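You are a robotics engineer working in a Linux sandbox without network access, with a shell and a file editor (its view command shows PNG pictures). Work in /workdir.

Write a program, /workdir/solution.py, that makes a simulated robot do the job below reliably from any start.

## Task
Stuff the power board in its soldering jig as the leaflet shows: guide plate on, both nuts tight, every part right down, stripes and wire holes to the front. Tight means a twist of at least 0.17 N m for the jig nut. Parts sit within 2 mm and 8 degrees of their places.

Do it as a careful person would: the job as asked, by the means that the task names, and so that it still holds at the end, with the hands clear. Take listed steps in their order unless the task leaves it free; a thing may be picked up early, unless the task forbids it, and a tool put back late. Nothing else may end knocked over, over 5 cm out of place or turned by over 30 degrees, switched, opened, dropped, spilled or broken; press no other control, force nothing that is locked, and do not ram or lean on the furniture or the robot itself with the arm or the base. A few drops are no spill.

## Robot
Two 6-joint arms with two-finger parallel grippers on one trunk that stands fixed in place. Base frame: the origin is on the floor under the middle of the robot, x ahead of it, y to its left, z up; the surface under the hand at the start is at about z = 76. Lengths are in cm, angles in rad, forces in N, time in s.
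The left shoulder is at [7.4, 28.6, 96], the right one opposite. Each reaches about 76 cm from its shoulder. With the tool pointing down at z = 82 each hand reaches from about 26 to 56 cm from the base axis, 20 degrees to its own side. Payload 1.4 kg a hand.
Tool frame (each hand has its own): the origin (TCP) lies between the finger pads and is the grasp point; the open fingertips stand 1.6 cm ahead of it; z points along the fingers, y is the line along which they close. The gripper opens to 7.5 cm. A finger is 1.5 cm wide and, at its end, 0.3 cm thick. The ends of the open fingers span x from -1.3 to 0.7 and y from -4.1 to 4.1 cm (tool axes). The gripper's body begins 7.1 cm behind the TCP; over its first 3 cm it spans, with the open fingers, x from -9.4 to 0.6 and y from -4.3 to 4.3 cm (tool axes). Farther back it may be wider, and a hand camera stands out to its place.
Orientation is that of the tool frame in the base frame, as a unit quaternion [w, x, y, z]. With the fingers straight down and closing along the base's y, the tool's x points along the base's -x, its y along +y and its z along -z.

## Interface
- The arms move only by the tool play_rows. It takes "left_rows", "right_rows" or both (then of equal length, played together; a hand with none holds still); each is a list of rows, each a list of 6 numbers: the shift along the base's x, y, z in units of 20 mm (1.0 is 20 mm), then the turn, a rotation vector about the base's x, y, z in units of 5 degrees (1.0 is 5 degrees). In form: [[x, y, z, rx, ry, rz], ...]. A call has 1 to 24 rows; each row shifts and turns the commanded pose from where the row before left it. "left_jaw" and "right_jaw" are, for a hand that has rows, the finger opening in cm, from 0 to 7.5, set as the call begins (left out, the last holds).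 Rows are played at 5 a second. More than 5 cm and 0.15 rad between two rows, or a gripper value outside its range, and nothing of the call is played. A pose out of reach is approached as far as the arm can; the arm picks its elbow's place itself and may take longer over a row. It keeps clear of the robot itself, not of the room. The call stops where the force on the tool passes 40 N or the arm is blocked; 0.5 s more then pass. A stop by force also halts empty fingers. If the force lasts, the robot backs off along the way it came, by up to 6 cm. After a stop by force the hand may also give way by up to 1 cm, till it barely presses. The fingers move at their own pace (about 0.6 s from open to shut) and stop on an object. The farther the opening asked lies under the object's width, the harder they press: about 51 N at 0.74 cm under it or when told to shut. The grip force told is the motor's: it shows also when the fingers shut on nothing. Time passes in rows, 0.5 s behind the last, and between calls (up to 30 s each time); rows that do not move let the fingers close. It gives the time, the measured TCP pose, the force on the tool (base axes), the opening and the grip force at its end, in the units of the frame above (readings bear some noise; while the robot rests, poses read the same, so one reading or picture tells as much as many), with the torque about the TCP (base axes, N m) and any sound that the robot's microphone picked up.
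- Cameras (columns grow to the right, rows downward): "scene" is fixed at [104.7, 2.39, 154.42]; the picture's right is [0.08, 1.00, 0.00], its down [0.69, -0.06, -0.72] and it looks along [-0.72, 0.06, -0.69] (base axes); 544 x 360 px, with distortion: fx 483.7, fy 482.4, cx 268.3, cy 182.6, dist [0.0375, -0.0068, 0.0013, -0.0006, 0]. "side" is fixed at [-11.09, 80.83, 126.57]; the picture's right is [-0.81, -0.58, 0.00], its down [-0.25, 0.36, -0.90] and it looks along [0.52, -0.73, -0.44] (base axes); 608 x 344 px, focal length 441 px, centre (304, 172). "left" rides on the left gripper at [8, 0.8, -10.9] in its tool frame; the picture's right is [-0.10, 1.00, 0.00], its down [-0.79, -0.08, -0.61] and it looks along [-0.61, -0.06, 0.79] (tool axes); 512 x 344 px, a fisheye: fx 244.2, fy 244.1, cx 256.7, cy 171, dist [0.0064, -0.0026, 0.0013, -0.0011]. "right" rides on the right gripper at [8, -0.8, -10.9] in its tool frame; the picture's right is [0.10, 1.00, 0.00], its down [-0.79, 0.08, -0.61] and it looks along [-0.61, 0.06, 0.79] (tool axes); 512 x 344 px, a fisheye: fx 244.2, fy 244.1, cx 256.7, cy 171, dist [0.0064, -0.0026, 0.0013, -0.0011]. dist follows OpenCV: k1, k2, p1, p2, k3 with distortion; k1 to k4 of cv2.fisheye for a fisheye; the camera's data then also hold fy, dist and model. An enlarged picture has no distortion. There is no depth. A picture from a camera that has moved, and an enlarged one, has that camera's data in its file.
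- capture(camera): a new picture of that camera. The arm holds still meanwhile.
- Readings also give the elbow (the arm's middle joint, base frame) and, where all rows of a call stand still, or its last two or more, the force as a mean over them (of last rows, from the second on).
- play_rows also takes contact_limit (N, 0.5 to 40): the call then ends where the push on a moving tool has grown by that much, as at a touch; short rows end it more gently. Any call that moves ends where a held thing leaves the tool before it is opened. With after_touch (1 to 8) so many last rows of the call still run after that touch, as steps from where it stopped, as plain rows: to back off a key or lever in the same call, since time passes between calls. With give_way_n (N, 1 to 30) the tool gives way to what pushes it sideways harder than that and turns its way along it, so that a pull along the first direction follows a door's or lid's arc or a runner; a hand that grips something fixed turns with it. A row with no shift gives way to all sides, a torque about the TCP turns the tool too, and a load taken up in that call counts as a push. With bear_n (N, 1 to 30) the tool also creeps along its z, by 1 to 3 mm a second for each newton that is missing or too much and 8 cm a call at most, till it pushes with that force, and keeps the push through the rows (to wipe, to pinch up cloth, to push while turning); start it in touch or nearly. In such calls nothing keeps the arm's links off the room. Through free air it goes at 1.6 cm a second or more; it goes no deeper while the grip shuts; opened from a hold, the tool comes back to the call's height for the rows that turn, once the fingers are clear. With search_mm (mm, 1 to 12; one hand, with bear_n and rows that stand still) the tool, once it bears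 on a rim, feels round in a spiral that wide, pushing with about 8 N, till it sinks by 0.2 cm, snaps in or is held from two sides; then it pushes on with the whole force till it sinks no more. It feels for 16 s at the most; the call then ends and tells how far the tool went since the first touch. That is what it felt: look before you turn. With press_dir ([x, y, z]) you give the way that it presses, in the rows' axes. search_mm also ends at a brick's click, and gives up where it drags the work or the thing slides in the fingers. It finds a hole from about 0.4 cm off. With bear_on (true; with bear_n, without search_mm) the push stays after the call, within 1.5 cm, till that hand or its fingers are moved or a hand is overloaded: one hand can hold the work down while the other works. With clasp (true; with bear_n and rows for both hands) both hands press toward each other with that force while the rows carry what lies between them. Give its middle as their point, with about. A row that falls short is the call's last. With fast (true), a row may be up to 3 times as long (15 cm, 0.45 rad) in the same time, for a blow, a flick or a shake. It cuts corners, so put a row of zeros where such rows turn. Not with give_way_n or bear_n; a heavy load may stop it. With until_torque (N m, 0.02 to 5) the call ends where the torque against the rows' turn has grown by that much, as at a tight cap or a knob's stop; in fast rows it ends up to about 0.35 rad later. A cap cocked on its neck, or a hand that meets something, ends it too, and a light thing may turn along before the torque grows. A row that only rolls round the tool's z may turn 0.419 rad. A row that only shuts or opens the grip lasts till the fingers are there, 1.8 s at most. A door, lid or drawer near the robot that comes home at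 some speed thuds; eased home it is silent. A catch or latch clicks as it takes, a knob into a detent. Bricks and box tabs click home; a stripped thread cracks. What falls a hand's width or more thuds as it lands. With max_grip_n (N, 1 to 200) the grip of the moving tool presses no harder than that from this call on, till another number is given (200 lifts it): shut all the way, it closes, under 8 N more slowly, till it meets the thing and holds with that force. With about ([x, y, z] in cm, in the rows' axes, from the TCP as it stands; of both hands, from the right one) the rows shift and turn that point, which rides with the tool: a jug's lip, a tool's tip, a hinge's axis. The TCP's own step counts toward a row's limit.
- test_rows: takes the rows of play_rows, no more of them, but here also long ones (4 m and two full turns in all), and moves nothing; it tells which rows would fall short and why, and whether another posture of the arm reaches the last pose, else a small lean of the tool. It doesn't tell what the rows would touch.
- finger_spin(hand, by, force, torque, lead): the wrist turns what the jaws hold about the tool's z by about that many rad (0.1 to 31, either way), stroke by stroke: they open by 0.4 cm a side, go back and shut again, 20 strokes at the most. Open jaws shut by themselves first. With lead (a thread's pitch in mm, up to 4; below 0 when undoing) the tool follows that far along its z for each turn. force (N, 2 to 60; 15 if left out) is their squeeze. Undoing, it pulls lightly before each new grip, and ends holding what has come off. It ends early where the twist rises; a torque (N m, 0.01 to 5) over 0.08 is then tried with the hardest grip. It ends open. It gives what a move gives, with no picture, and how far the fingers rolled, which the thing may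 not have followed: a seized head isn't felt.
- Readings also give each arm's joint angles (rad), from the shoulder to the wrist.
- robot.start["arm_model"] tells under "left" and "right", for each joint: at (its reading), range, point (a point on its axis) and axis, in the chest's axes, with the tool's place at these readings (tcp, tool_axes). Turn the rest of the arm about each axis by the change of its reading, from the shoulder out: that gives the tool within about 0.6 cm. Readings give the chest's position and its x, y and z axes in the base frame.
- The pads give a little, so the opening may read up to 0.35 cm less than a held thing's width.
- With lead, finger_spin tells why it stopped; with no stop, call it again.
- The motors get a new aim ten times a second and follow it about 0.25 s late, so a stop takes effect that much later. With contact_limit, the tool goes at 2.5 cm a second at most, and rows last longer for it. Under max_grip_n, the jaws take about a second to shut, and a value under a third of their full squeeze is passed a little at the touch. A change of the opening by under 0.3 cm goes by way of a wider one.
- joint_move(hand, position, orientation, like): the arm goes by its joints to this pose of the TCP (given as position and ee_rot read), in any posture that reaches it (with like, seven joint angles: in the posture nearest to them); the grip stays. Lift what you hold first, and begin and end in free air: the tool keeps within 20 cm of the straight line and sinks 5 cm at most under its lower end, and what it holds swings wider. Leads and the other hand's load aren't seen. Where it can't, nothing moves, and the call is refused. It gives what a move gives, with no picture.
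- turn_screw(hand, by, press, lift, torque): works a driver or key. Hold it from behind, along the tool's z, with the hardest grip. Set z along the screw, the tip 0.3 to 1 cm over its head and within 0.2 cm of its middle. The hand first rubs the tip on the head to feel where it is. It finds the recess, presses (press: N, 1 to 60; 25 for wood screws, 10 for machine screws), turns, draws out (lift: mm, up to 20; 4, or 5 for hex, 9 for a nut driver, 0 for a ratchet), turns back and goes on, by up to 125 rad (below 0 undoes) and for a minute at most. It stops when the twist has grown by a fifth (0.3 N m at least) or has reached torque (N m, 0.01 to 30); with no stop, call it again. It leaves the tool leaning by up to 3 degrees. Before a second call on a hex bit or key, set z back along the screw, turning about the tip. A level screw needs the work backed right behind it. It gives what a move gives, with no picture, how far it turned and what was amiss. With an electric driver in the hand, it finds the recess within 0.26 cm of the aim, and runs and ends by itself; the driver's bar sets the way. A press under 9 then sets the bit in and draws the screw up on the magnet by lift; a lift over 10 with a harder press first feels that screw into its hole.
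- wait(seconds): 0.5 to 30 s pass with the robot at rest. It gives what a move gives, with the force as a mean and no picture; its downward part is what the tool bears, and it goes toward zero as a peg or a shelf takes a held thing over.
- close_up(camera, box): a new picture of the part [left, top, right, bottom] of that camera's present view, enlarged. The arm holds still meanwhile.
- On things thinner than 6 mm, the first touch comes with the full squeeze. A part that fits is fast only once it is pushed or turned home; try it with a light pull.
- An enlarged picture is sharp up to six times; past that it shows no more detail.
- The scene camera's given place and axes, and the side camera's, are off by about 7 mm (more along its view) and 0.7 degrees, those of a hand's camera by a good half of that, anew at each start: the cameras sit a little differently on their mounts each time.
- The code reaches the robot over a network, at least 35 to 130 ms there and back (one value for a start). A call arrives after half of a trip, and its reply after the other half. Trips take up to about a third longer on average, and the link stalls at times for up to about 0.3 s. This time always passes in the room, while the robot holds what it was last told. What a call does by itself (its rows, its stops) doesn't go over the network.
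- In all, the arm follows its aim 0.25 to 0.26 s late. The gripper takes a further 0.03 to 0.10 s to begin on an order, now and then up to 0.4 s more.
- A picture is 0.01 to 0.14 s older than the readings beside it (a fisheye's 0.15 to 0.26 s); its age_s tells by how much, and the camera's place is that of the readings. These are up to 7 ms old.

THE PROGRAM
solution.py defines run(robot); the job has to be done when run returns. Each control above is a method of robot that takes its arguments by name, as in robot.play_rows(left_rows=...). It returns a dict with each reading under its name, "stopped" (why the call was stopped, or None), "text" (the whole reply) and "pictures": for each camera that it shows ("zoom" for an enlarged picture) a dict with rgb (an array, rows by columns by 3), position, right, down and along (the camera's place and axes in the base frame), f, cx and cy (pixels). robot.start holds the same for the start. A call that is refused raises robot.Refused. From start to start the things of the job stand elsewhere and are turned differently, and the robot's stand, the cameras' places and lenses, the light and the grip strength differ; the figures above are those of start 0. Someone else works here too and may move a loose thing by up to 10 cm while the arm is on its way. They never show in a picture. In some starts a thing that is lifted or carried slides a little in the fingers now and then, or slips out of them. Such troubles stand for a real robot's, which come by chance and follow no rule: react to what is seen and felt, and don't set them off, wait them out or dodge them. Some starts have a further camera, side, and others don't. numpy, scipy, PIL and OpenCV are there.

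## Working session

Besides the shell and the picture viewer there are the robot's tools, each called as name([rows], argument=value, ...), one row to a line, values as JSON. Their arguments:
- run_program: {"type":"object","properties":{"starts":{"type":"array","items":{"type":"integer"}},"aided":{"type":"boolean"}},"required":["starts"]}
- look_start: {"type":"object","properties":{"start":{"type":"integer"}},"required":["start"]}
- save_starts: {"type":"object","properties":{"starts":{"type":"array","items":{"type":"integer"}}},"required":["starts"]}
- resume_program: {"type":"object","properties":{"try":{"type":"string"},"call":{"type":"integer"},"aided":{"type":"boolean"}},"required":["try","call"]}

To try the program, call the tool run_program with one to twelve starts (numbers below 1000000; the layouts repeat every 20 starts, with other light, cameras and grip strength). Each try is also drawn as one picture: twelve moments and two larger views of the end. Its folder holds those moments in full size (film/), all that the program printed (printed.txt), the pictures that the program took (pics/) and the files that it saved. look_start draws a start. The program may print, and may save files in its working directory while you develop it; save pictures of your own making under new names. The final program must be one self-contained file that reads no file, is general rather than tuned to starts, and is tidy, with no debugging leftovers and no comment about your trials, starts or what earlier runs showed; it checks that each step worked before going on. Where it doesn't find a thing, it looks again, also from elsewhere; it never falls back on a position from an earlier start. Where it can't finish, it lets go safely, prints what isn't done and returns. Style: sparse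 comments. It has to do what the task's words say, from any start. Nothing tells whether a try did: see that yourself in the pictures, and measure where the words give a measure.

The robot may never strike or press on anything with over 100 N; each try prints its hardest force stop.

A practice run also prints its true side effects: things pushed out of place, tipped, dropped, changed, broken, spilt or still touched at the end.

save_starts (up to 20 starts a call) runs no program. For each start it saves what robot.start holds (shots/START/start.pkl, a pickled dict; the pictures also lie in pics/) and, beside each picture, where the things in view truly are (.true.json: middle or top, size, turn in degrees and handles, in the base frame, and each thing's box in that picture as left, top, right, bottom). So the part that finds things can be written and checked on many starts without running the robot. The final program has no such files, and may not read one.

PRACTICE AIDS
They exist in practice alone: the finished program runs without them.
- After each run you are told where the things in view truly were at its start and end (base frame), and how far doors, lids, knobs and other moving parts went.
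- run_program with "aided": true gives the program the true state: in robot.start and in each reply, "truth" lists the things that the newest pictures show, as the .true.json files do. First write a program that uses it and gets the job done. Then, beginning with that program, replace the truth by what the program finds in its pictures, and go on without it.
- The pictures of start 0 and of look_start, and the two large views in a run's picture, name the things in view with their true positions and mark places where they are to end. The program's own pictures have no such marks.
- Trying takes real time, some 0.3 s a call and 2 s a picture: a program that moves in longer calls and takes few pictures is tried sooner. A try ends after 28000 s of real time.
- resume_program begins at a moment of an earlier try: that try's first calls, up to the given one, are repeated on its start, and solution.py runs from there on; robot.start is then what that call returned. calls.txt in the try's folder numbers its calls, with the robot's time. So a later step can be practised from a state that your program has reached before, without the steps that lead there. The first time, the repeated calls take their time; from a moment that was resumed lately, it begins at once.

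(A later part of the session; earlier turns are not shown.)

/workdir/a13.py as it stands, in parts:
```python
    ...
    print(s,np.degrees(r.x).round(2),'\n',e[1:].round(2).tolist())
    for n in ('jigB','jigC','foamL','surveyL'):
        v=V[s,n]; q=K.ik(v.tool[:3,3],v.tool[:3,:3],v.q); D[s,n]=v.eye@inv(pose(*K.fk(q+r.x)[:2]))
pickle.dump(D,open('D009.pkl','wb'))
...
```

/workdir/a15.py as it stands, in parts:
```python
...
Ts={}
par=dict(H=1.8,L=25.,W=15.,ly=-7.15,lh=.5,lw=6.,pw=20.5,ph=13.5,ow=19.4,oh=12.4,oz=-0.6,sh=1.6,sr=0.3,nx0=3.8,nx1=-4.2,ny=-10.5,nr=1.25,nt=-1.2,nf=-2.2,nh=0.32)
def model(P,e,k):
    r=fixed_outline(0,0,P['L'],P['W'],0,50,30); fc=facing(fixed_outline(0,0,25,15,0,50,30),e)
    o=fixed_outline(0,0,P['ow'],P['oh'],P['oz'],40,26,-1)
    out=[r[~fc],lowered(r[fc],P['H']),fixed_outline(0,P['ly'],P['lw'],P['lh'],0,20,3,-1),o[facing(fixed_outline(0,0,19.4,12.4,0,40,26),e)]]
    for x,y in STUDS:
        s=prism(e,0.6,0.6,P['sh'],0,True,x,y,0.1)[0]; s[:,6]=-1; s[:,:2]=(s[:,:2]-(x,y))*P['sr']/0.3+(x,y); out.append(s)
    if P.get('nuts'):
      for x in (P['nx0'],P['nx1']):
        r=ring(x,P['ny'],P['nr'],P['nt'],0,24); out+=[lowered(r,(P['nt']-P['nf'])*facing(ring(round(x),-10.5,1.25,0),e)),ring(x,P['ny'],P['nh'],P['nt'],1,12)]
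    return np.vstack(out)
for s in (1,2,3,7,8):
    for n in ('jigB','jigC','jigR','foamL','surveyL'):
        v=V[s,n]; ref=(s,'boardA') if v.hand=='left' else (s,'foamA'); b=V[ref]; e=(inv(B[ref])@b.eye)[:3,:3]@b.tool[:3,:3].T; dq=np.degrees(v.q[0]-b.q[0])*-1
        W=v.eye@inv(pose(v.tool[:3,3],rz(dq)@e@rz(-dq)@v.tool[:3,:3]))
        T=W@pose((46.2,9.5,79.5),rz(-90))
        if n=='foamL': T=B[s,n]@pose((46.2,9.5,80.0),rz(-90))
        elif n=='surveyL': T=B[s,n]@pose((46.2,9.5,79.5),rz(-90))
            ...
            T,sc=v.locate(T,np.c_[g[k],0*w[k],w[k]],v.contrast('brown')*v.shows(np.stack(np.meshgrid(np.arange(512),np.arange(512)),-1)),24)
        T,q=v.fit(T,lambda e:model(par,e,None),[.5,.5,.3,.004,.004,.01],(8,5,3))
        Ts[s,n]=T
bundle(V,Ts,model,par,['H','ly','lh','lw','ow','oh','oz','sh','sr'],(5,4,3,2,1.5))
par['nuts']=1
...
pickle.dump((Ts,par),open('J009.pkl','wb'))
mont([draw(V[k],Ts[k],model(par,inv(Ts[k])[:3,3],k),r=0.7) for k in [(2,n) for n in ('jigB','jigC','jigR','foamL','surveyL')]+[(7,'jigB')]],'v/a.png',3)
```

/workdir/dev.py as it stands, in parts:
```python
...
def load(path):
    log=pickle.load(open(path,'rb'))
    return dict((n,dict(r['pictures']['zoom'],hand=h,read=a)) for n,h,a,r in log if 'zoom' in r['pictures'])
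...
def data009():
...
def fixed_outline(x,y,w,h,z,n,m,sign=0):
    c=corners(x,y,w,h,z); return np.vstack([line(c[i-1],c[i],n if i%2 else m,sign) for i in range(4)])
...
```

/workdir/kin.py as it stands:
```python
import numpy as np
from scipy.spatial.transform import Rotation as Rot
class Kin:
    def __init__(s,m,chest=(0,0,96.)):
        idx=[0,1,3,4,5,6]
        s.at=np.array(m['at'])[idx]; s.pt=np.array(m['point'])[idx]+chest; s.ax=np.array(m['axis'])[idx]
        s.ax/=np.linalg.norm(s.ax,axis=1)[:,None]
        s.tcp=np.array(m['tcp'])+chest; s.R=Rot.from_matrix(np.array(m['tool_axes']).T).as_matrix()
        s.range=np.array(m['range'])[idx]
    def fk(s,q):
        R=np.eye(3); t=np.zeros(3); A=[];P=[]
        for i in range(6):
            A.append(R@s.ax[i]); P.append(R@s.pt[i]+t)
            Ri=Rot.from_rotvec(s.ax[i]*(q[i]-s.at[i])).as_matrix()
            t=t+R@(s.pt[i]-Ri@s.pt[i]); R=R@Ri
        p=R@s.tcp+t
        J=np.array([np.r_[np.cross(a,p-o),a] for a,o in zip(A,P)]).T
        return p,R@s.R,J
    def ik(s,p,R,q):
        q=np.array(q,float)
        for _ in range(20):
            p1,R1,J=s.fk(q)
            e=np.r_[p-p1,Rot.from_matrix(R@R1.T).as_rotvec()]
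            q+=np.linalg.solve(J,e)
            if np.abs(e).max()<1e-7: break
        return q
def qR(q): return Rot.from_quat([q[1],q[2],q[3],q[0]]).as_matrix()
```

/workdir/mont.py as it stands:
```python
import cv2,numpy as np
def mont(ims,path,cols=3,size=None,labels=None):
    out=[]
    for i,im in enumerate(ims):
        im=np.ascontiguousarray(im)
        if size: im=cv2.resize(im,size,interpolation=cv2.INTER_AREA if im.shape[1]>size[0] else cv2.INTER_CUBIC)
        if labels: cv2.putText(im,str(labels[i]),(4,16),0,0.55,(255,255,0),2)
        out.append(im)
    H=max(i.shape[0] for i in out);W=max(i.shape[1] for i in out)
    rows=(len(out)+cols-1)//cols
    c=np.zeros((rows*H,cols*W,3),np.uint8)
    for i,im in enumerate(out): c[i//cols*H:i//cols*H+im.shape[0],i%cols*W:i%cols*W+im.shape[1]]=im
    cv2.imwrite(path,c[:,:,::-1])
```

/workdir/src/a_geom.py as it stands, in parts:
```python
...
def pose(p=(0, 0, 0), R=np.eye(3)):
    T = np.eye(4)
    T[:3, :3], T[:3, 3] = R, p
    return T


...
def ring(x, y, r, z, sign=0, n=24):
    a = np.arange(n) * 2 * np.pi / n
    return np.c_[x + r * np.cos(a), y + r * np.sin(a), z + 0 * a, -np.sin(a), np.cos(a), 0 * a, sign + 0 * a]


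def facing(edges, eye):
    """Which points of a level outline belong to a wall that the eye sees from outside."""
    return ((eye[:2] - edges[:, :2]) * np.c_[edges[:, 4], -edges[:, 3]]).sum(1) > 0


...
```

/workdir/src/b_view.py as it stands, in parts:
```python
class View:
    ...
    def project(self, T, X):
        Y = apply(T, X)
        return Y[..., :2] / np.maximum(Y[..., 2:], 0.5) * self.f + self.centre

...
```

View /workdir/v/a.png

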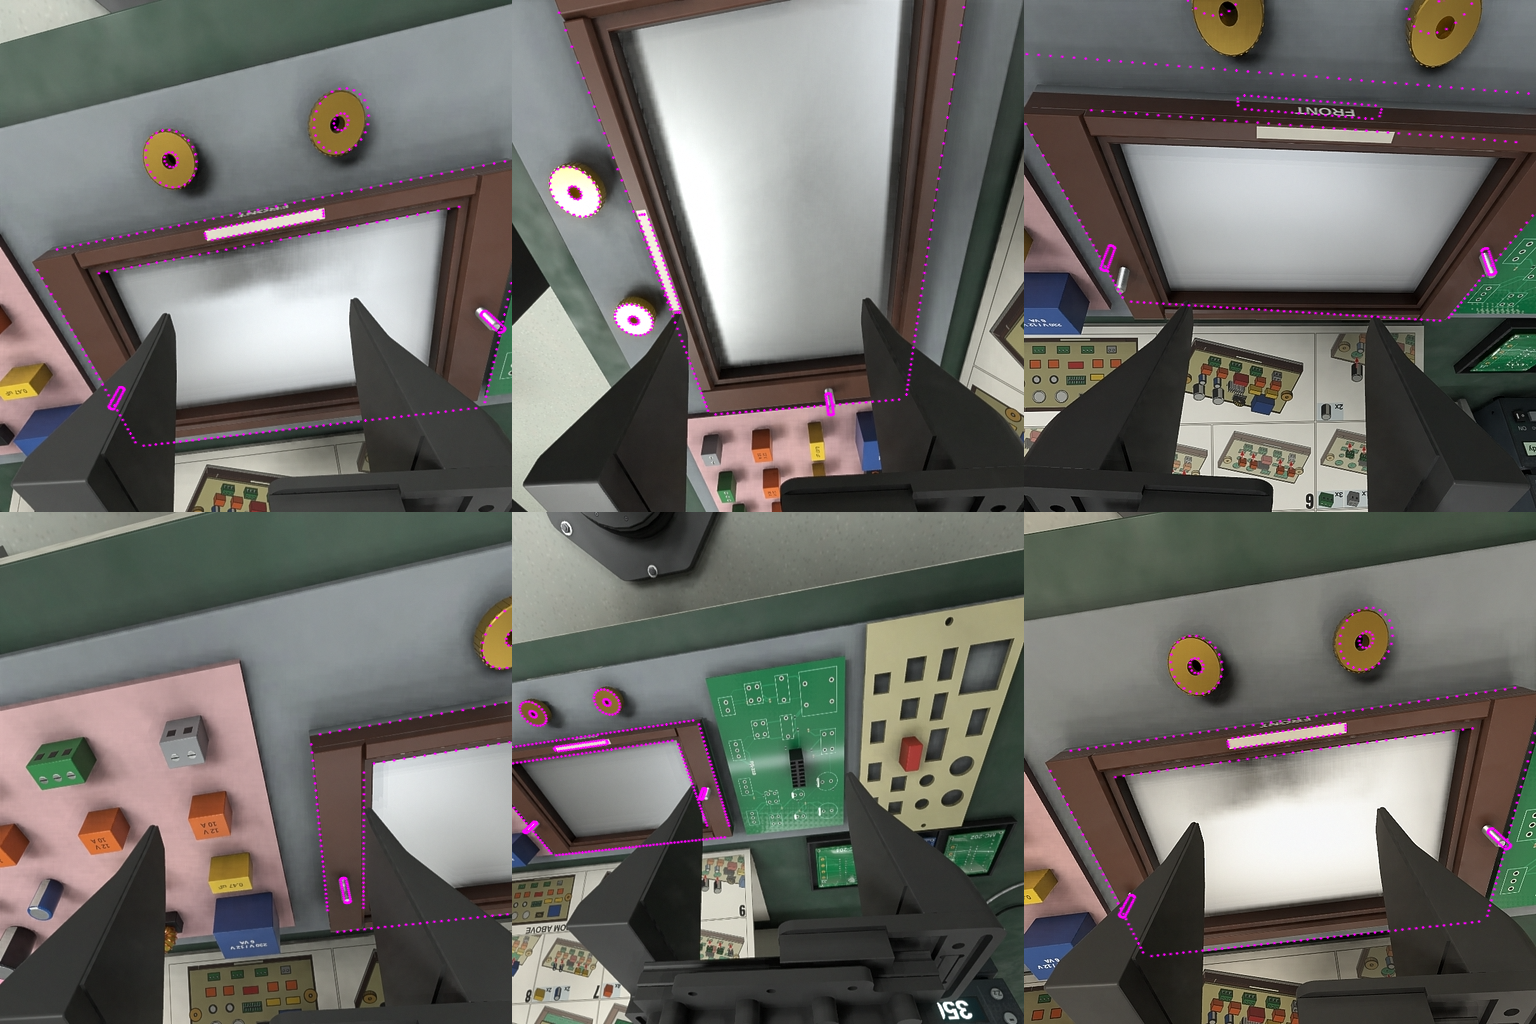

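```bash
cd /workdir; cat >> dev.py <<'E'
def rectify(v,T,z,x0,x1,y0,y1,s,gamma=0.7,grid=True):
    xs,ys=np.meshgrid(np.arange(x0,x1,1/s),np.arange(y1,y0,-1/s))
    u=v.project(T,np.dstack([xs,ys,xs*0+z])).astype(np.float32)
    im=cv2.remap(np.clip((v.rgb/255.)**gamma*265,0,255).astype(np.uint8),u[...,0],u[...,1],cv2.INTER_CUBIC)
    if grid:
        for x in range(int(np.ceil(x0)),int(x1)+1):
            for y in range(int(np.ceil(y0)),int(y1)+1): cv2.circle(im,(int(round((x-x0)*s)),int(round((y1-y)*s))),1,(0,255,255),-1)
            cv2.putText(im,str(x),(int((x-x0)*s)-8,12),0,.35,(255,255,0))
        for y in range(int(np.ceil(y0)),int(y1)+1): cv2.putText(im,str(y),(2,int((y1-y)*s)+4),0,.35,(255,255,0))
    return im
E
cat > a16.py <<'E'
exec(open('dev.py').read())
V=data009(); B,_=pickle.load(open('B009.pkl','rb')); R=pickle.load(open('R009.pkl','rb'))
s=7;z=79.2
ims=[rectify(V[s,'surveyL'],R[s,'surveyL','board']@inv(pose((45.2,30.5,77.76))),z,36,56,14,24,38),rectify(V[s,'boardA'],R[s,'boardA','board']@inv(pose((45.2,30.5,77.76))),z,36,56,14,24,38),
 rectify(V[s,'foamL'],B[s,'foamL']@pose((0,0,.5)),z,36,56,-5,5,38),rectify(V[s,'surveyR'],B[s,'surveyR']@pose((0,0,.5)),z,36,56,-5,5,38),rectify(V[2,'foamL'],B[2,'foamL']@pose((0,0,.5)),z,36,56,-5,5,38),rectify(V[2,'foamA'],B[2,'foamA']@pose((0,0,.5)),z,36,56,-5,5,38)]
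mont(ims,'v/a.png',2)
E
time python a16.py
```

```text
real	0m23.036s
user	0m11.871s
sys	0m5.088s
```

View /workdir/v/a.png

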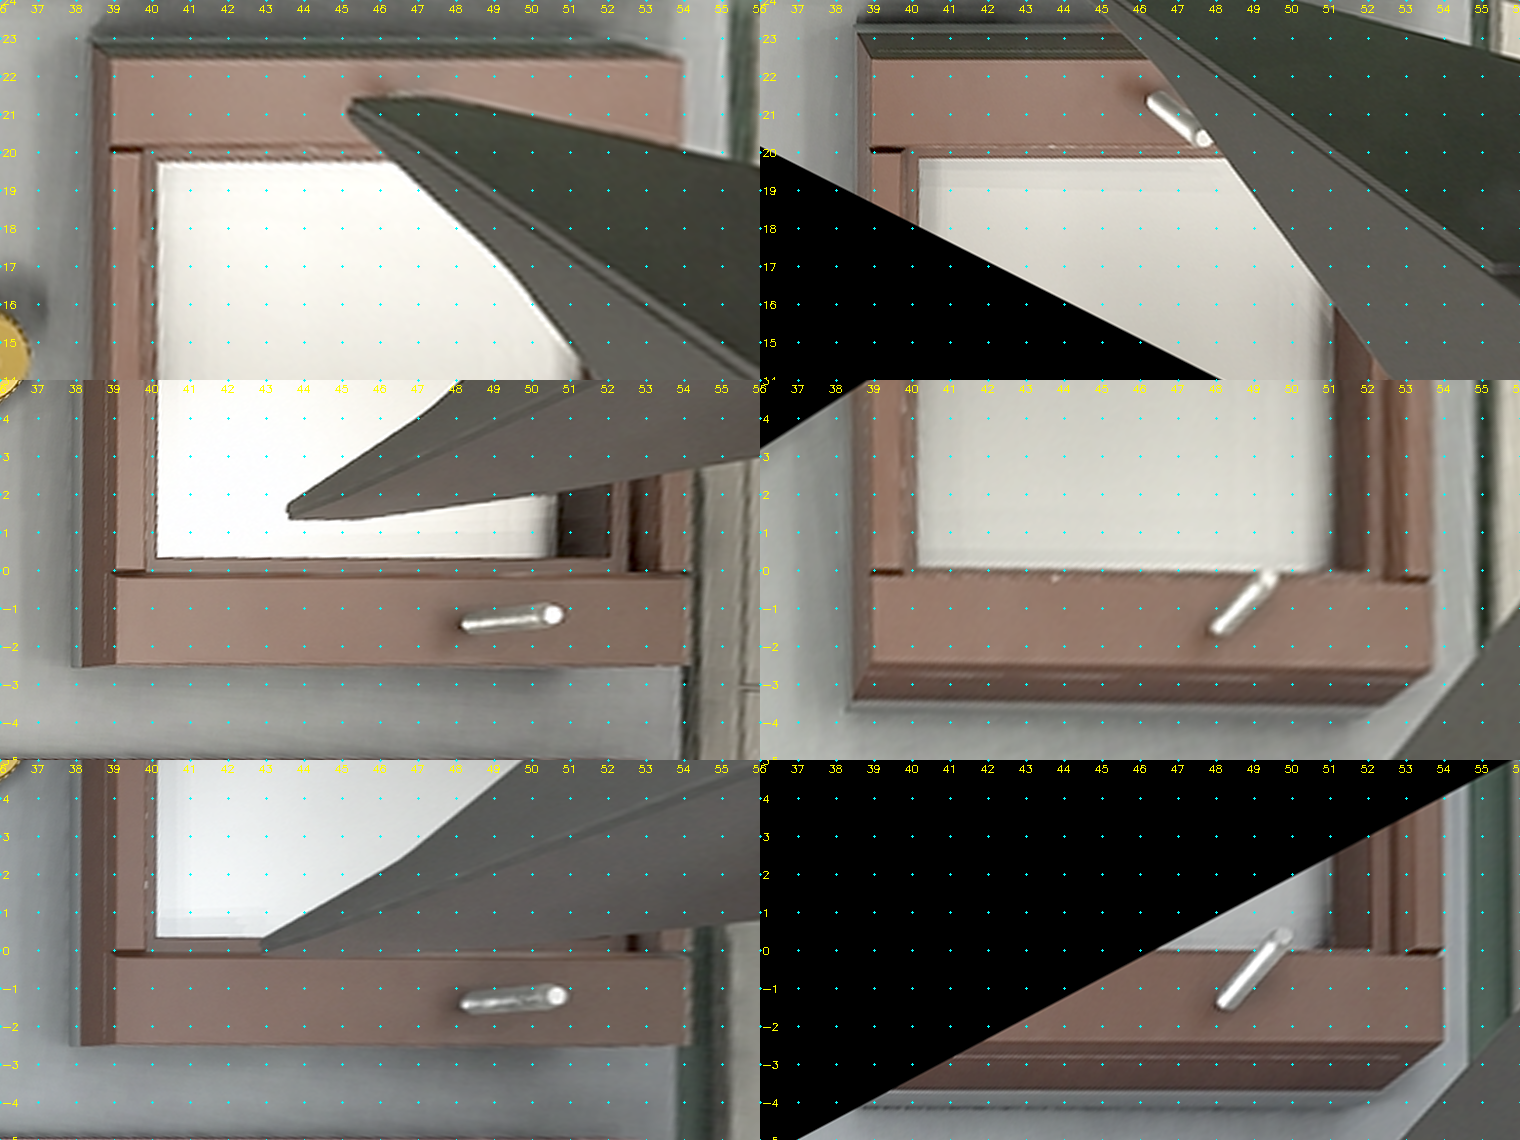

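```bash
cd /workdir; python - <<'E'
s=open('a15.py').read()
s=s.replace("pose((46.2,9.5,79.5),rz(-90))","pose((46.5,10,79.2),rz(-90))").replace("(46.2,9.5,80.0)","(46.5,10,79.7)")
s=s.replace("o[facing(fixed_outline(0,0,19.4,12.4,0,40,26),e)]]","o[40+26*0+26-40+0:66][:40*(e[1]<-7)],r[fc],]").replace("o[40+26*0+26-40+0:66]","o[26:66]").replace("nx0=3.8,nx1=-4.2,ny=-10.5","nx0=4,nx1=-4,ny=-10.8").replace("nt=-1.2,nf=-2.2","nt=-1.1,nf=-2.2")
s=s.replace("('jigB','jigC','jigR','foamL','surveyL'):\n","('jigB','jigC','foamL','surveyL'):\n").replace("'jigR','foamL','surveyL')]+[(7,'jigB')]","'foamL','surveyL')]+[(7,'jigB'),(3,'jigB')]").replace("'ow','oh','oz','sh','sr'","'oh','oz'").replace("(8,5,3))","(5,3))")
s=s.replace("s[:,6]=-1; s[:,:2]","s[:,6]=-1; s=s[:len(s)-20]; s=s[~facing(ring(x,y,.3,0,0,len(s)),e)]; s[:,:2]")
open('a15.py','w').write(s)
E
time python a15.py
```

```text
5 0.281 0.813
4 0.251 0.846
3 0.194 0.868
2 0.162 0.893
1.5 0.144 0.908
{'H': 1.67, 'L': 25.0, 'W': 15.0, 'ly': -7.158, 'lh': 0.516, 'lw': 6.009, 'pw': 20.5, 'ph': 13.5, 'ow': 19.4, 'oh': 12.163, 'oz': -0.553, 'sh': 1.6, 'sr': 0.3, 'nx0': 4, 'nx1': -4, 'ny': -10.8, 'nr': 1.25, 'nt': -1.1, 'nf': -2.2, 'nh': 0.32}
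10 0.477 0.604
8 0.348 0.669
6 0.273 0.741
4 0.229 0.793
3 0.21 0.817
2 0.186 0.851
1.5 0.173 0.868
{'H': 1.67, 'L': 25.0, 'W': 15.0, 'ly': -7.158, 'lh': 0.516, 'lw': 6.009, 'pw': 20.5, 'ph': 13.5, 'ow': 19.4, 'oh': 12.163, 'oz': -0.553, 'sh': 1.6, 'sr': 0.3, 'nx0': 3.988, 'nx1': -4.008, 'ny': -10.607, 'nr': 1.192, 'nt': -1.109, 'nf': -1.248, 'nh': 0.323, 'nuts': 1}
3 0.228 0.841
2 0.204 0.854
1.5 0.188 0.885
{'H': 1.72, 'L': 25.0, 'W': 14.863, 'ly': -7.089, 'lh': 0.515, 'lw': 6.009, 'pw': 20.5, 'ph': 13.5, 'ow': 19.4, 'oh': 12.029, 'oz': -0.57, 'sh': 1.6, 'sr': 0.3, 'nx0': 3.978, 'nx1': -4.015, 'ny': -10.563, 'nr': 1.192, 'nt': -1.046, 'nf': -1.161, 'nh': 0.322, 'nuts': 1}
[46.358  9.97  79.391] -89.95221860042854
[46.321  9.965 79.456] -90.17303976206061
[46.329  9.902 79.395] -90.35176052378769
[46.335  9.97  79.406] -90.03414292699165
[46.344  9.987 79.434] -89.98169151151716
(1, 'jigB') [-0.05 -0.35 -0.17 -0.97 -1.03  2.36]
(1, 'jigC') [-0.02 -0.05 -0.21 -0.26 -0.46  2.78]
(1, 'foamL') [-0.3  -0.47  0.1  -2.04  0.17  1.89]
(1, 'surveyL') [ 0.26 -0.03  0.05 -0.45 -1.62  2.52]
(2, 'jigB') [ 0.12  0.08 -0.13 -0.83  0.17 -4.05]
(2, 'jigC') [ 0.63 -0.17 -0.32 -0.14  1.47 -3.73]
(2, 'foamL') [ 0.09  0.29 -0.17 -0.41  0.75 -4.57]
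(2, 'surveyL') [ 0.18 -0.09  0.23 -0.77 -0.24 -3.72]
(3, 'jigB') [ 0.17  0.57 -0.09 -0.99  4.35  4.17]
(3, 'jigC') [ 0.07  0.62 -0.41 -0.56  4.19  4.49]
(3, 'foamL') [ 0.4   1.36 -0.12 -0.87  4.92  3.25]
(3, 'surveyL') [ 0.18 -0.42  0.54 -1.8   3.23  4.79]
(7, 'jigB') [ 0.21  0.17 -0.17  1.97  0.11 -0.98]
(7, 'jigC') [ 0.65  0.24 -0.12  3.02  1.42 -0.38]
(7, 'foamL') [ 0.91  0.85  0.3   0.94  0.82 -1.13]
(7, 'surveyL') [ 0.23 -0.04  0.11  1.49  0.99 -0.61]
(8, 'jigB') [ 0.18  0.21 -0.16  0.93  1.1  -0.39]
(8, 'jigC') [ 0.5   0.63 -0.15  1.46  1.35  0.25]
(8, 'foamL') [ 0.33  0.65 -0.12  1.16  1.45 -0.62]
(8, 'surveyL') [ 0.24  0.04  0.08  0.1   1.37 -0.02]
real	0m33.250s
user	0m29.972s
sys	0m5.135s
```

View /workdir/v/a.png

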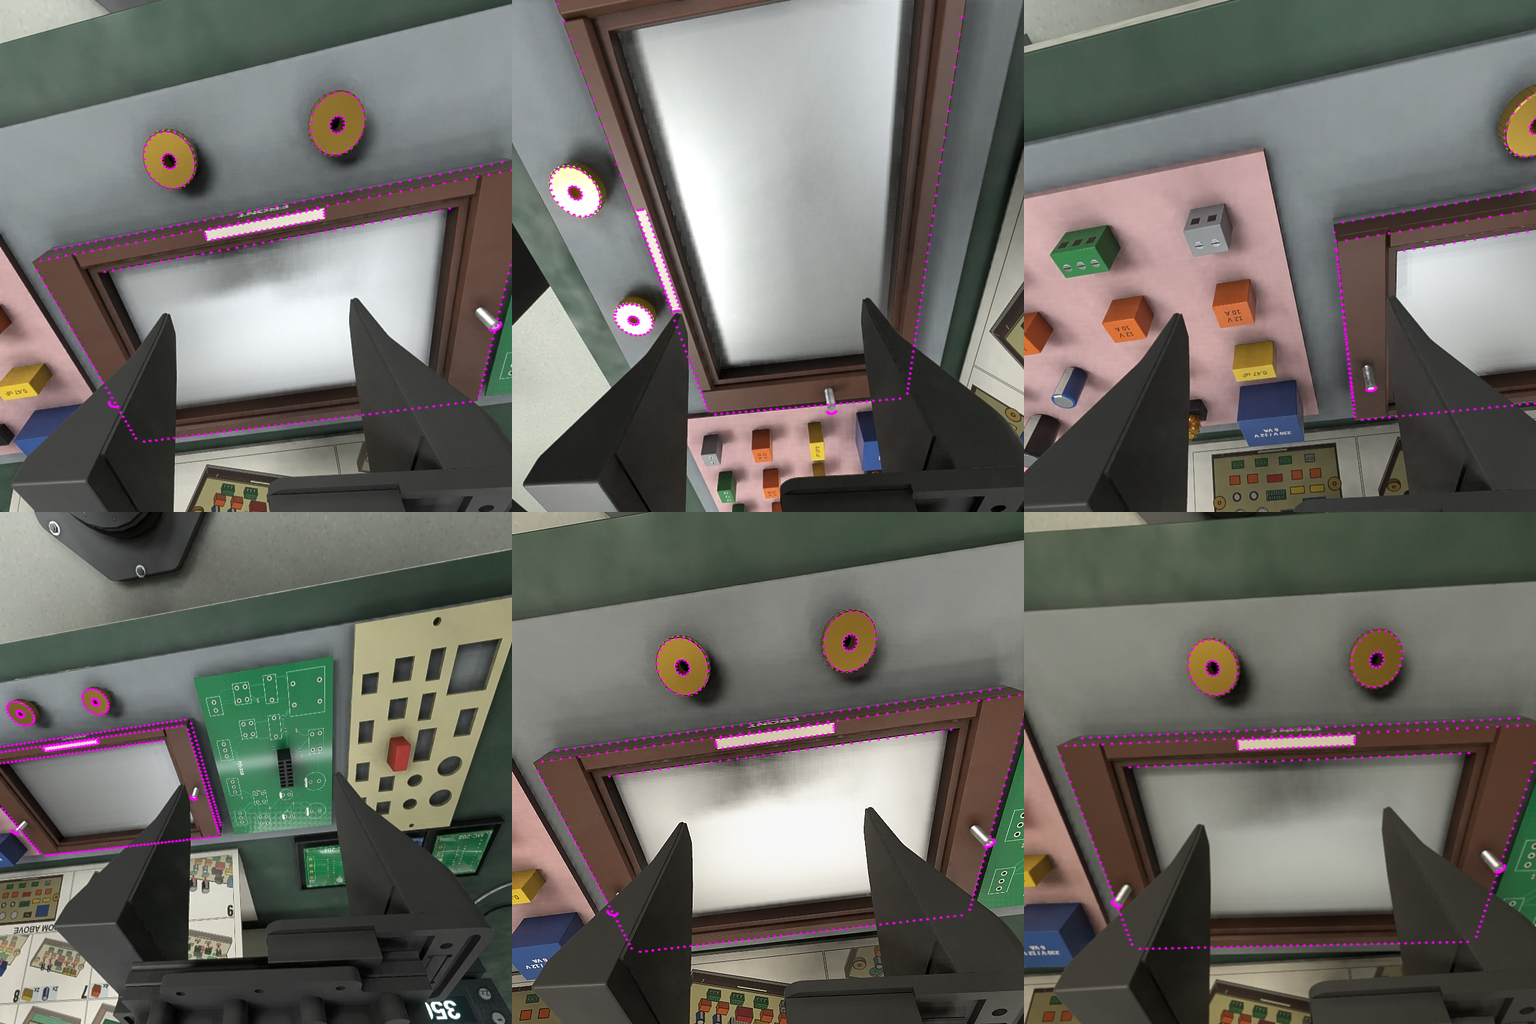

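```bash
cd /workdir; ls runs/008_start0 runs/005_start0; cat an4.py; head -c 1500 runs/008_start0/calls.txt; python an4.py | head -70
```

```text
runs/005_start0:
calls.txt
film
film.png
log.pkl
pics
printed.txt
solution.py

runs/008_start0:
calls.txt
film
film.png
log.pkl
pics
printed.txt
solution.py
import pickle,sys,numpy as np,cv2
from kin import *
np.set_printoptions(linewidth=250,suppress=True,precision=2)
m,q0,log=pickle.load(open(sys.argv[1],'rb'))
h='right';K=Kin(m[h])
QC=[];QM=[];TAU=[];P=[]
for tag,qs,r in log:
    q=np.array(r[h+'_joint angles'])[[0,1,3,4,5,6]]
    pf,Rf,J=K.fk(q)
    TAU.append(J.T@np.r_[np.array(r[h+'_ft_force'])/100,r[h+'_wrist_torque']]);QC.append((qs[-1]-q0)*1000);QM.append((q-q0)*1000);P.append(r[h+'_position'])
QC,QM,TAU,P=map(np.array,(QC,QM,TAU,P))
exec(open('an2.py').read().split('QC=np.array(QC)')[1].split('\n',1)[1].split('ims=[]')[0])
ims=[];n=300
for j in range(6):
    ims.append(plot([QC[:n,j],QM[:n,j],-TAU[:n,j]*[12,12,12,12,50,50][j]],[(255,0,0),(0,0,255),(0,160,0)],-60,60,f'j{j}',H=200))
cv2.imwrite('v/a.png',np.vstack(ims))
idx=[i for i,l in enumerate(log) if l[0]=='ramp3']
for i in idx[:24]: print(QC[i],QM[i],P[i],log[i][2]['clock'])
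1 2.9 s play_rows
2 8.3 s play_rows
3 9.1 s play_rows
4 9.9 s play_rows
5 10.8 s play_rows
6 11.6 s play_rows
7 12.4 s play_rows
8 13.2 s play_rows
9 14.1 s play_rows
10 14.9 s play_rows
11 15.7 s play_rows
12 16.5 s play_rows
13 17.4 s play_rows
14 18.2 s play_rows
15 19.0 s play_rows
16 19.8 s play_rows
17 20.7 s play_rows
18 21.5 s play_rows
19 22.3 s play_rows
20 23.1 s play_rows
21 23.9 s play_rows
22 24.8 s play_rows
23 25.6 s play_rows
24 26.4 s play_rows
25 27.3 s play_rows
26 28.1 s play_rows
27 28.9 s play_rows
28 29.8 s play_rows
29 30.6 s play_rows
30 31.4 s play_rows
31 32.2 s play_rows
32 33.1 s play_rows
33 33.9 s play_rows
34 34.7 s play_rows
35 35.5 s play_rows
36 36.4 s play_rows
37 37.2 s play_rows
38 38.0 s play_rows
39 38.8 s play_rows
40 39.7 s play_rows
41 40.5 s play_rows
42 41.3 s play_rows
43 42.1 s play_rows
44 43.0 s play_rows
45 43.8 s play_rows
46 49.2 s play_rows
47 50.0 s play_rows
48 50.9 s play_rows
49 51.7 s play_rows
50 52.5 s play_rows
51 53.3 s play_rows
52 54.2 s play_rows
53 55.0 s play_rows
54 55.8 s play_rows
55 56.6 s play_rows
56 57.5 s play_rows
57 58.3 s play_rows
58 59.1 s play_rows
59 59.9 s play_rows
60 60.7 s play_rows
61 61.6 s play_rows
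62 62.4 s play_rows
63 63.2 s play_rows
64 64.0 s play_rows
65 64.8 s play_rows
66 65.7 s play_rows
67 66.5 s play_rows
68 67.3 s play_rows
69 68.1 s play_rows
70 69.0 s play_rows
71 69.8 s play_rows
72 70.6 s play_rows
73 71.5 s play_rows
74 72.3 s play_rows
75 73.1 s play_rows
76 73.9 s plaTraceback (most recent call last):
  File "/workdir/an4.py", line 4, in <module>
    m,q0,log=pickle.load(open(sys.argv[1],'rb'))
                              ~~~~~~~~^^^
IndexError: list index out of range
```

```bash
cd /workdir; cat runs/008_start0/solution.py | tail -42; python an4.py runs/008_start0/log.pkl >/dev/null
```

```text
            p1,R1,J=s.fk(q)
            e=np.r_[p-p1,Rot.from_matrix(R@R1.T).as_rotvec()]
            q+=np.linalg.solve(J,e)
            if np.abs(e).max()<1e-7: break
        return q
def qR(q): return Rot.from_quat([q[1],q[2],q[3],q[0]]).as_matrix()
import pickle
DOWN = np.diag([-1.,1,-1])
def run(robot):
    st = {'r':robot.start}
    log=[]
    h='right'
    K=Kin(robot.start['arm_model'][h])
    r=robot.start
    cmd=[np.array(r[h+'_position']),qR(r[h+'_ee_rot'])]
    def play(qs,tag):
        rows=[]
        for q in qs:
            p,R,_=K.fk(q)
            rows.append(list((p-cmd[0])/2)+list(np.degrees(Rot.from_matrix(R@cmd[1].T).as_rotvec())/5))
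            cmd[:]=[p,R]
        r=robot.play_rows(right_rows=rows)
        log.append((tag,np.array(qs),{k:v for k,v in r.items() if k not in('pictures','truth','text')}))
    q0=K.ik(np.array([43,-18,85.]),DOWN,K.at)
    play([K.at+(q0-K.at)*t for t in np.linspace(0,1,12)[1:]],'go')
    D=np.array([12,34,26,18,17,18])*1e-3
    def centre():
        play([q0+D*[1,1,-1,-1,1,1]*a*[.5,1,1,-.5,-1,-1][i%6] for i,a in enumerate(np.linspace(1.8,0.8,22))]+[q0,q0],'centre')
    for j in range(6):
        centre()
        e=np.eye(6)[j]
        A=D[j]*1000
        for s in list(np.arange(A*.4,A+22,1.5))+list(np.arange(-A*.4+22,-A-4,-1.5)):
            play([q0+e*s*1e-3],'ramp%d'%j)
    for j in range(4):
        e=np.eye(6)[j]
        for n in (1,2):
            centre()
            for sg in (1,-1):
                for a in np.linspace(0.7,2.2,10):
                    play([q0+e*sg*a*D[j]]*n+[q0],'pulse%d_%d'%(j,n))
    pickle.dump((robot.start['arm_model'],q0,log),open('log.pkl','wb'))
```

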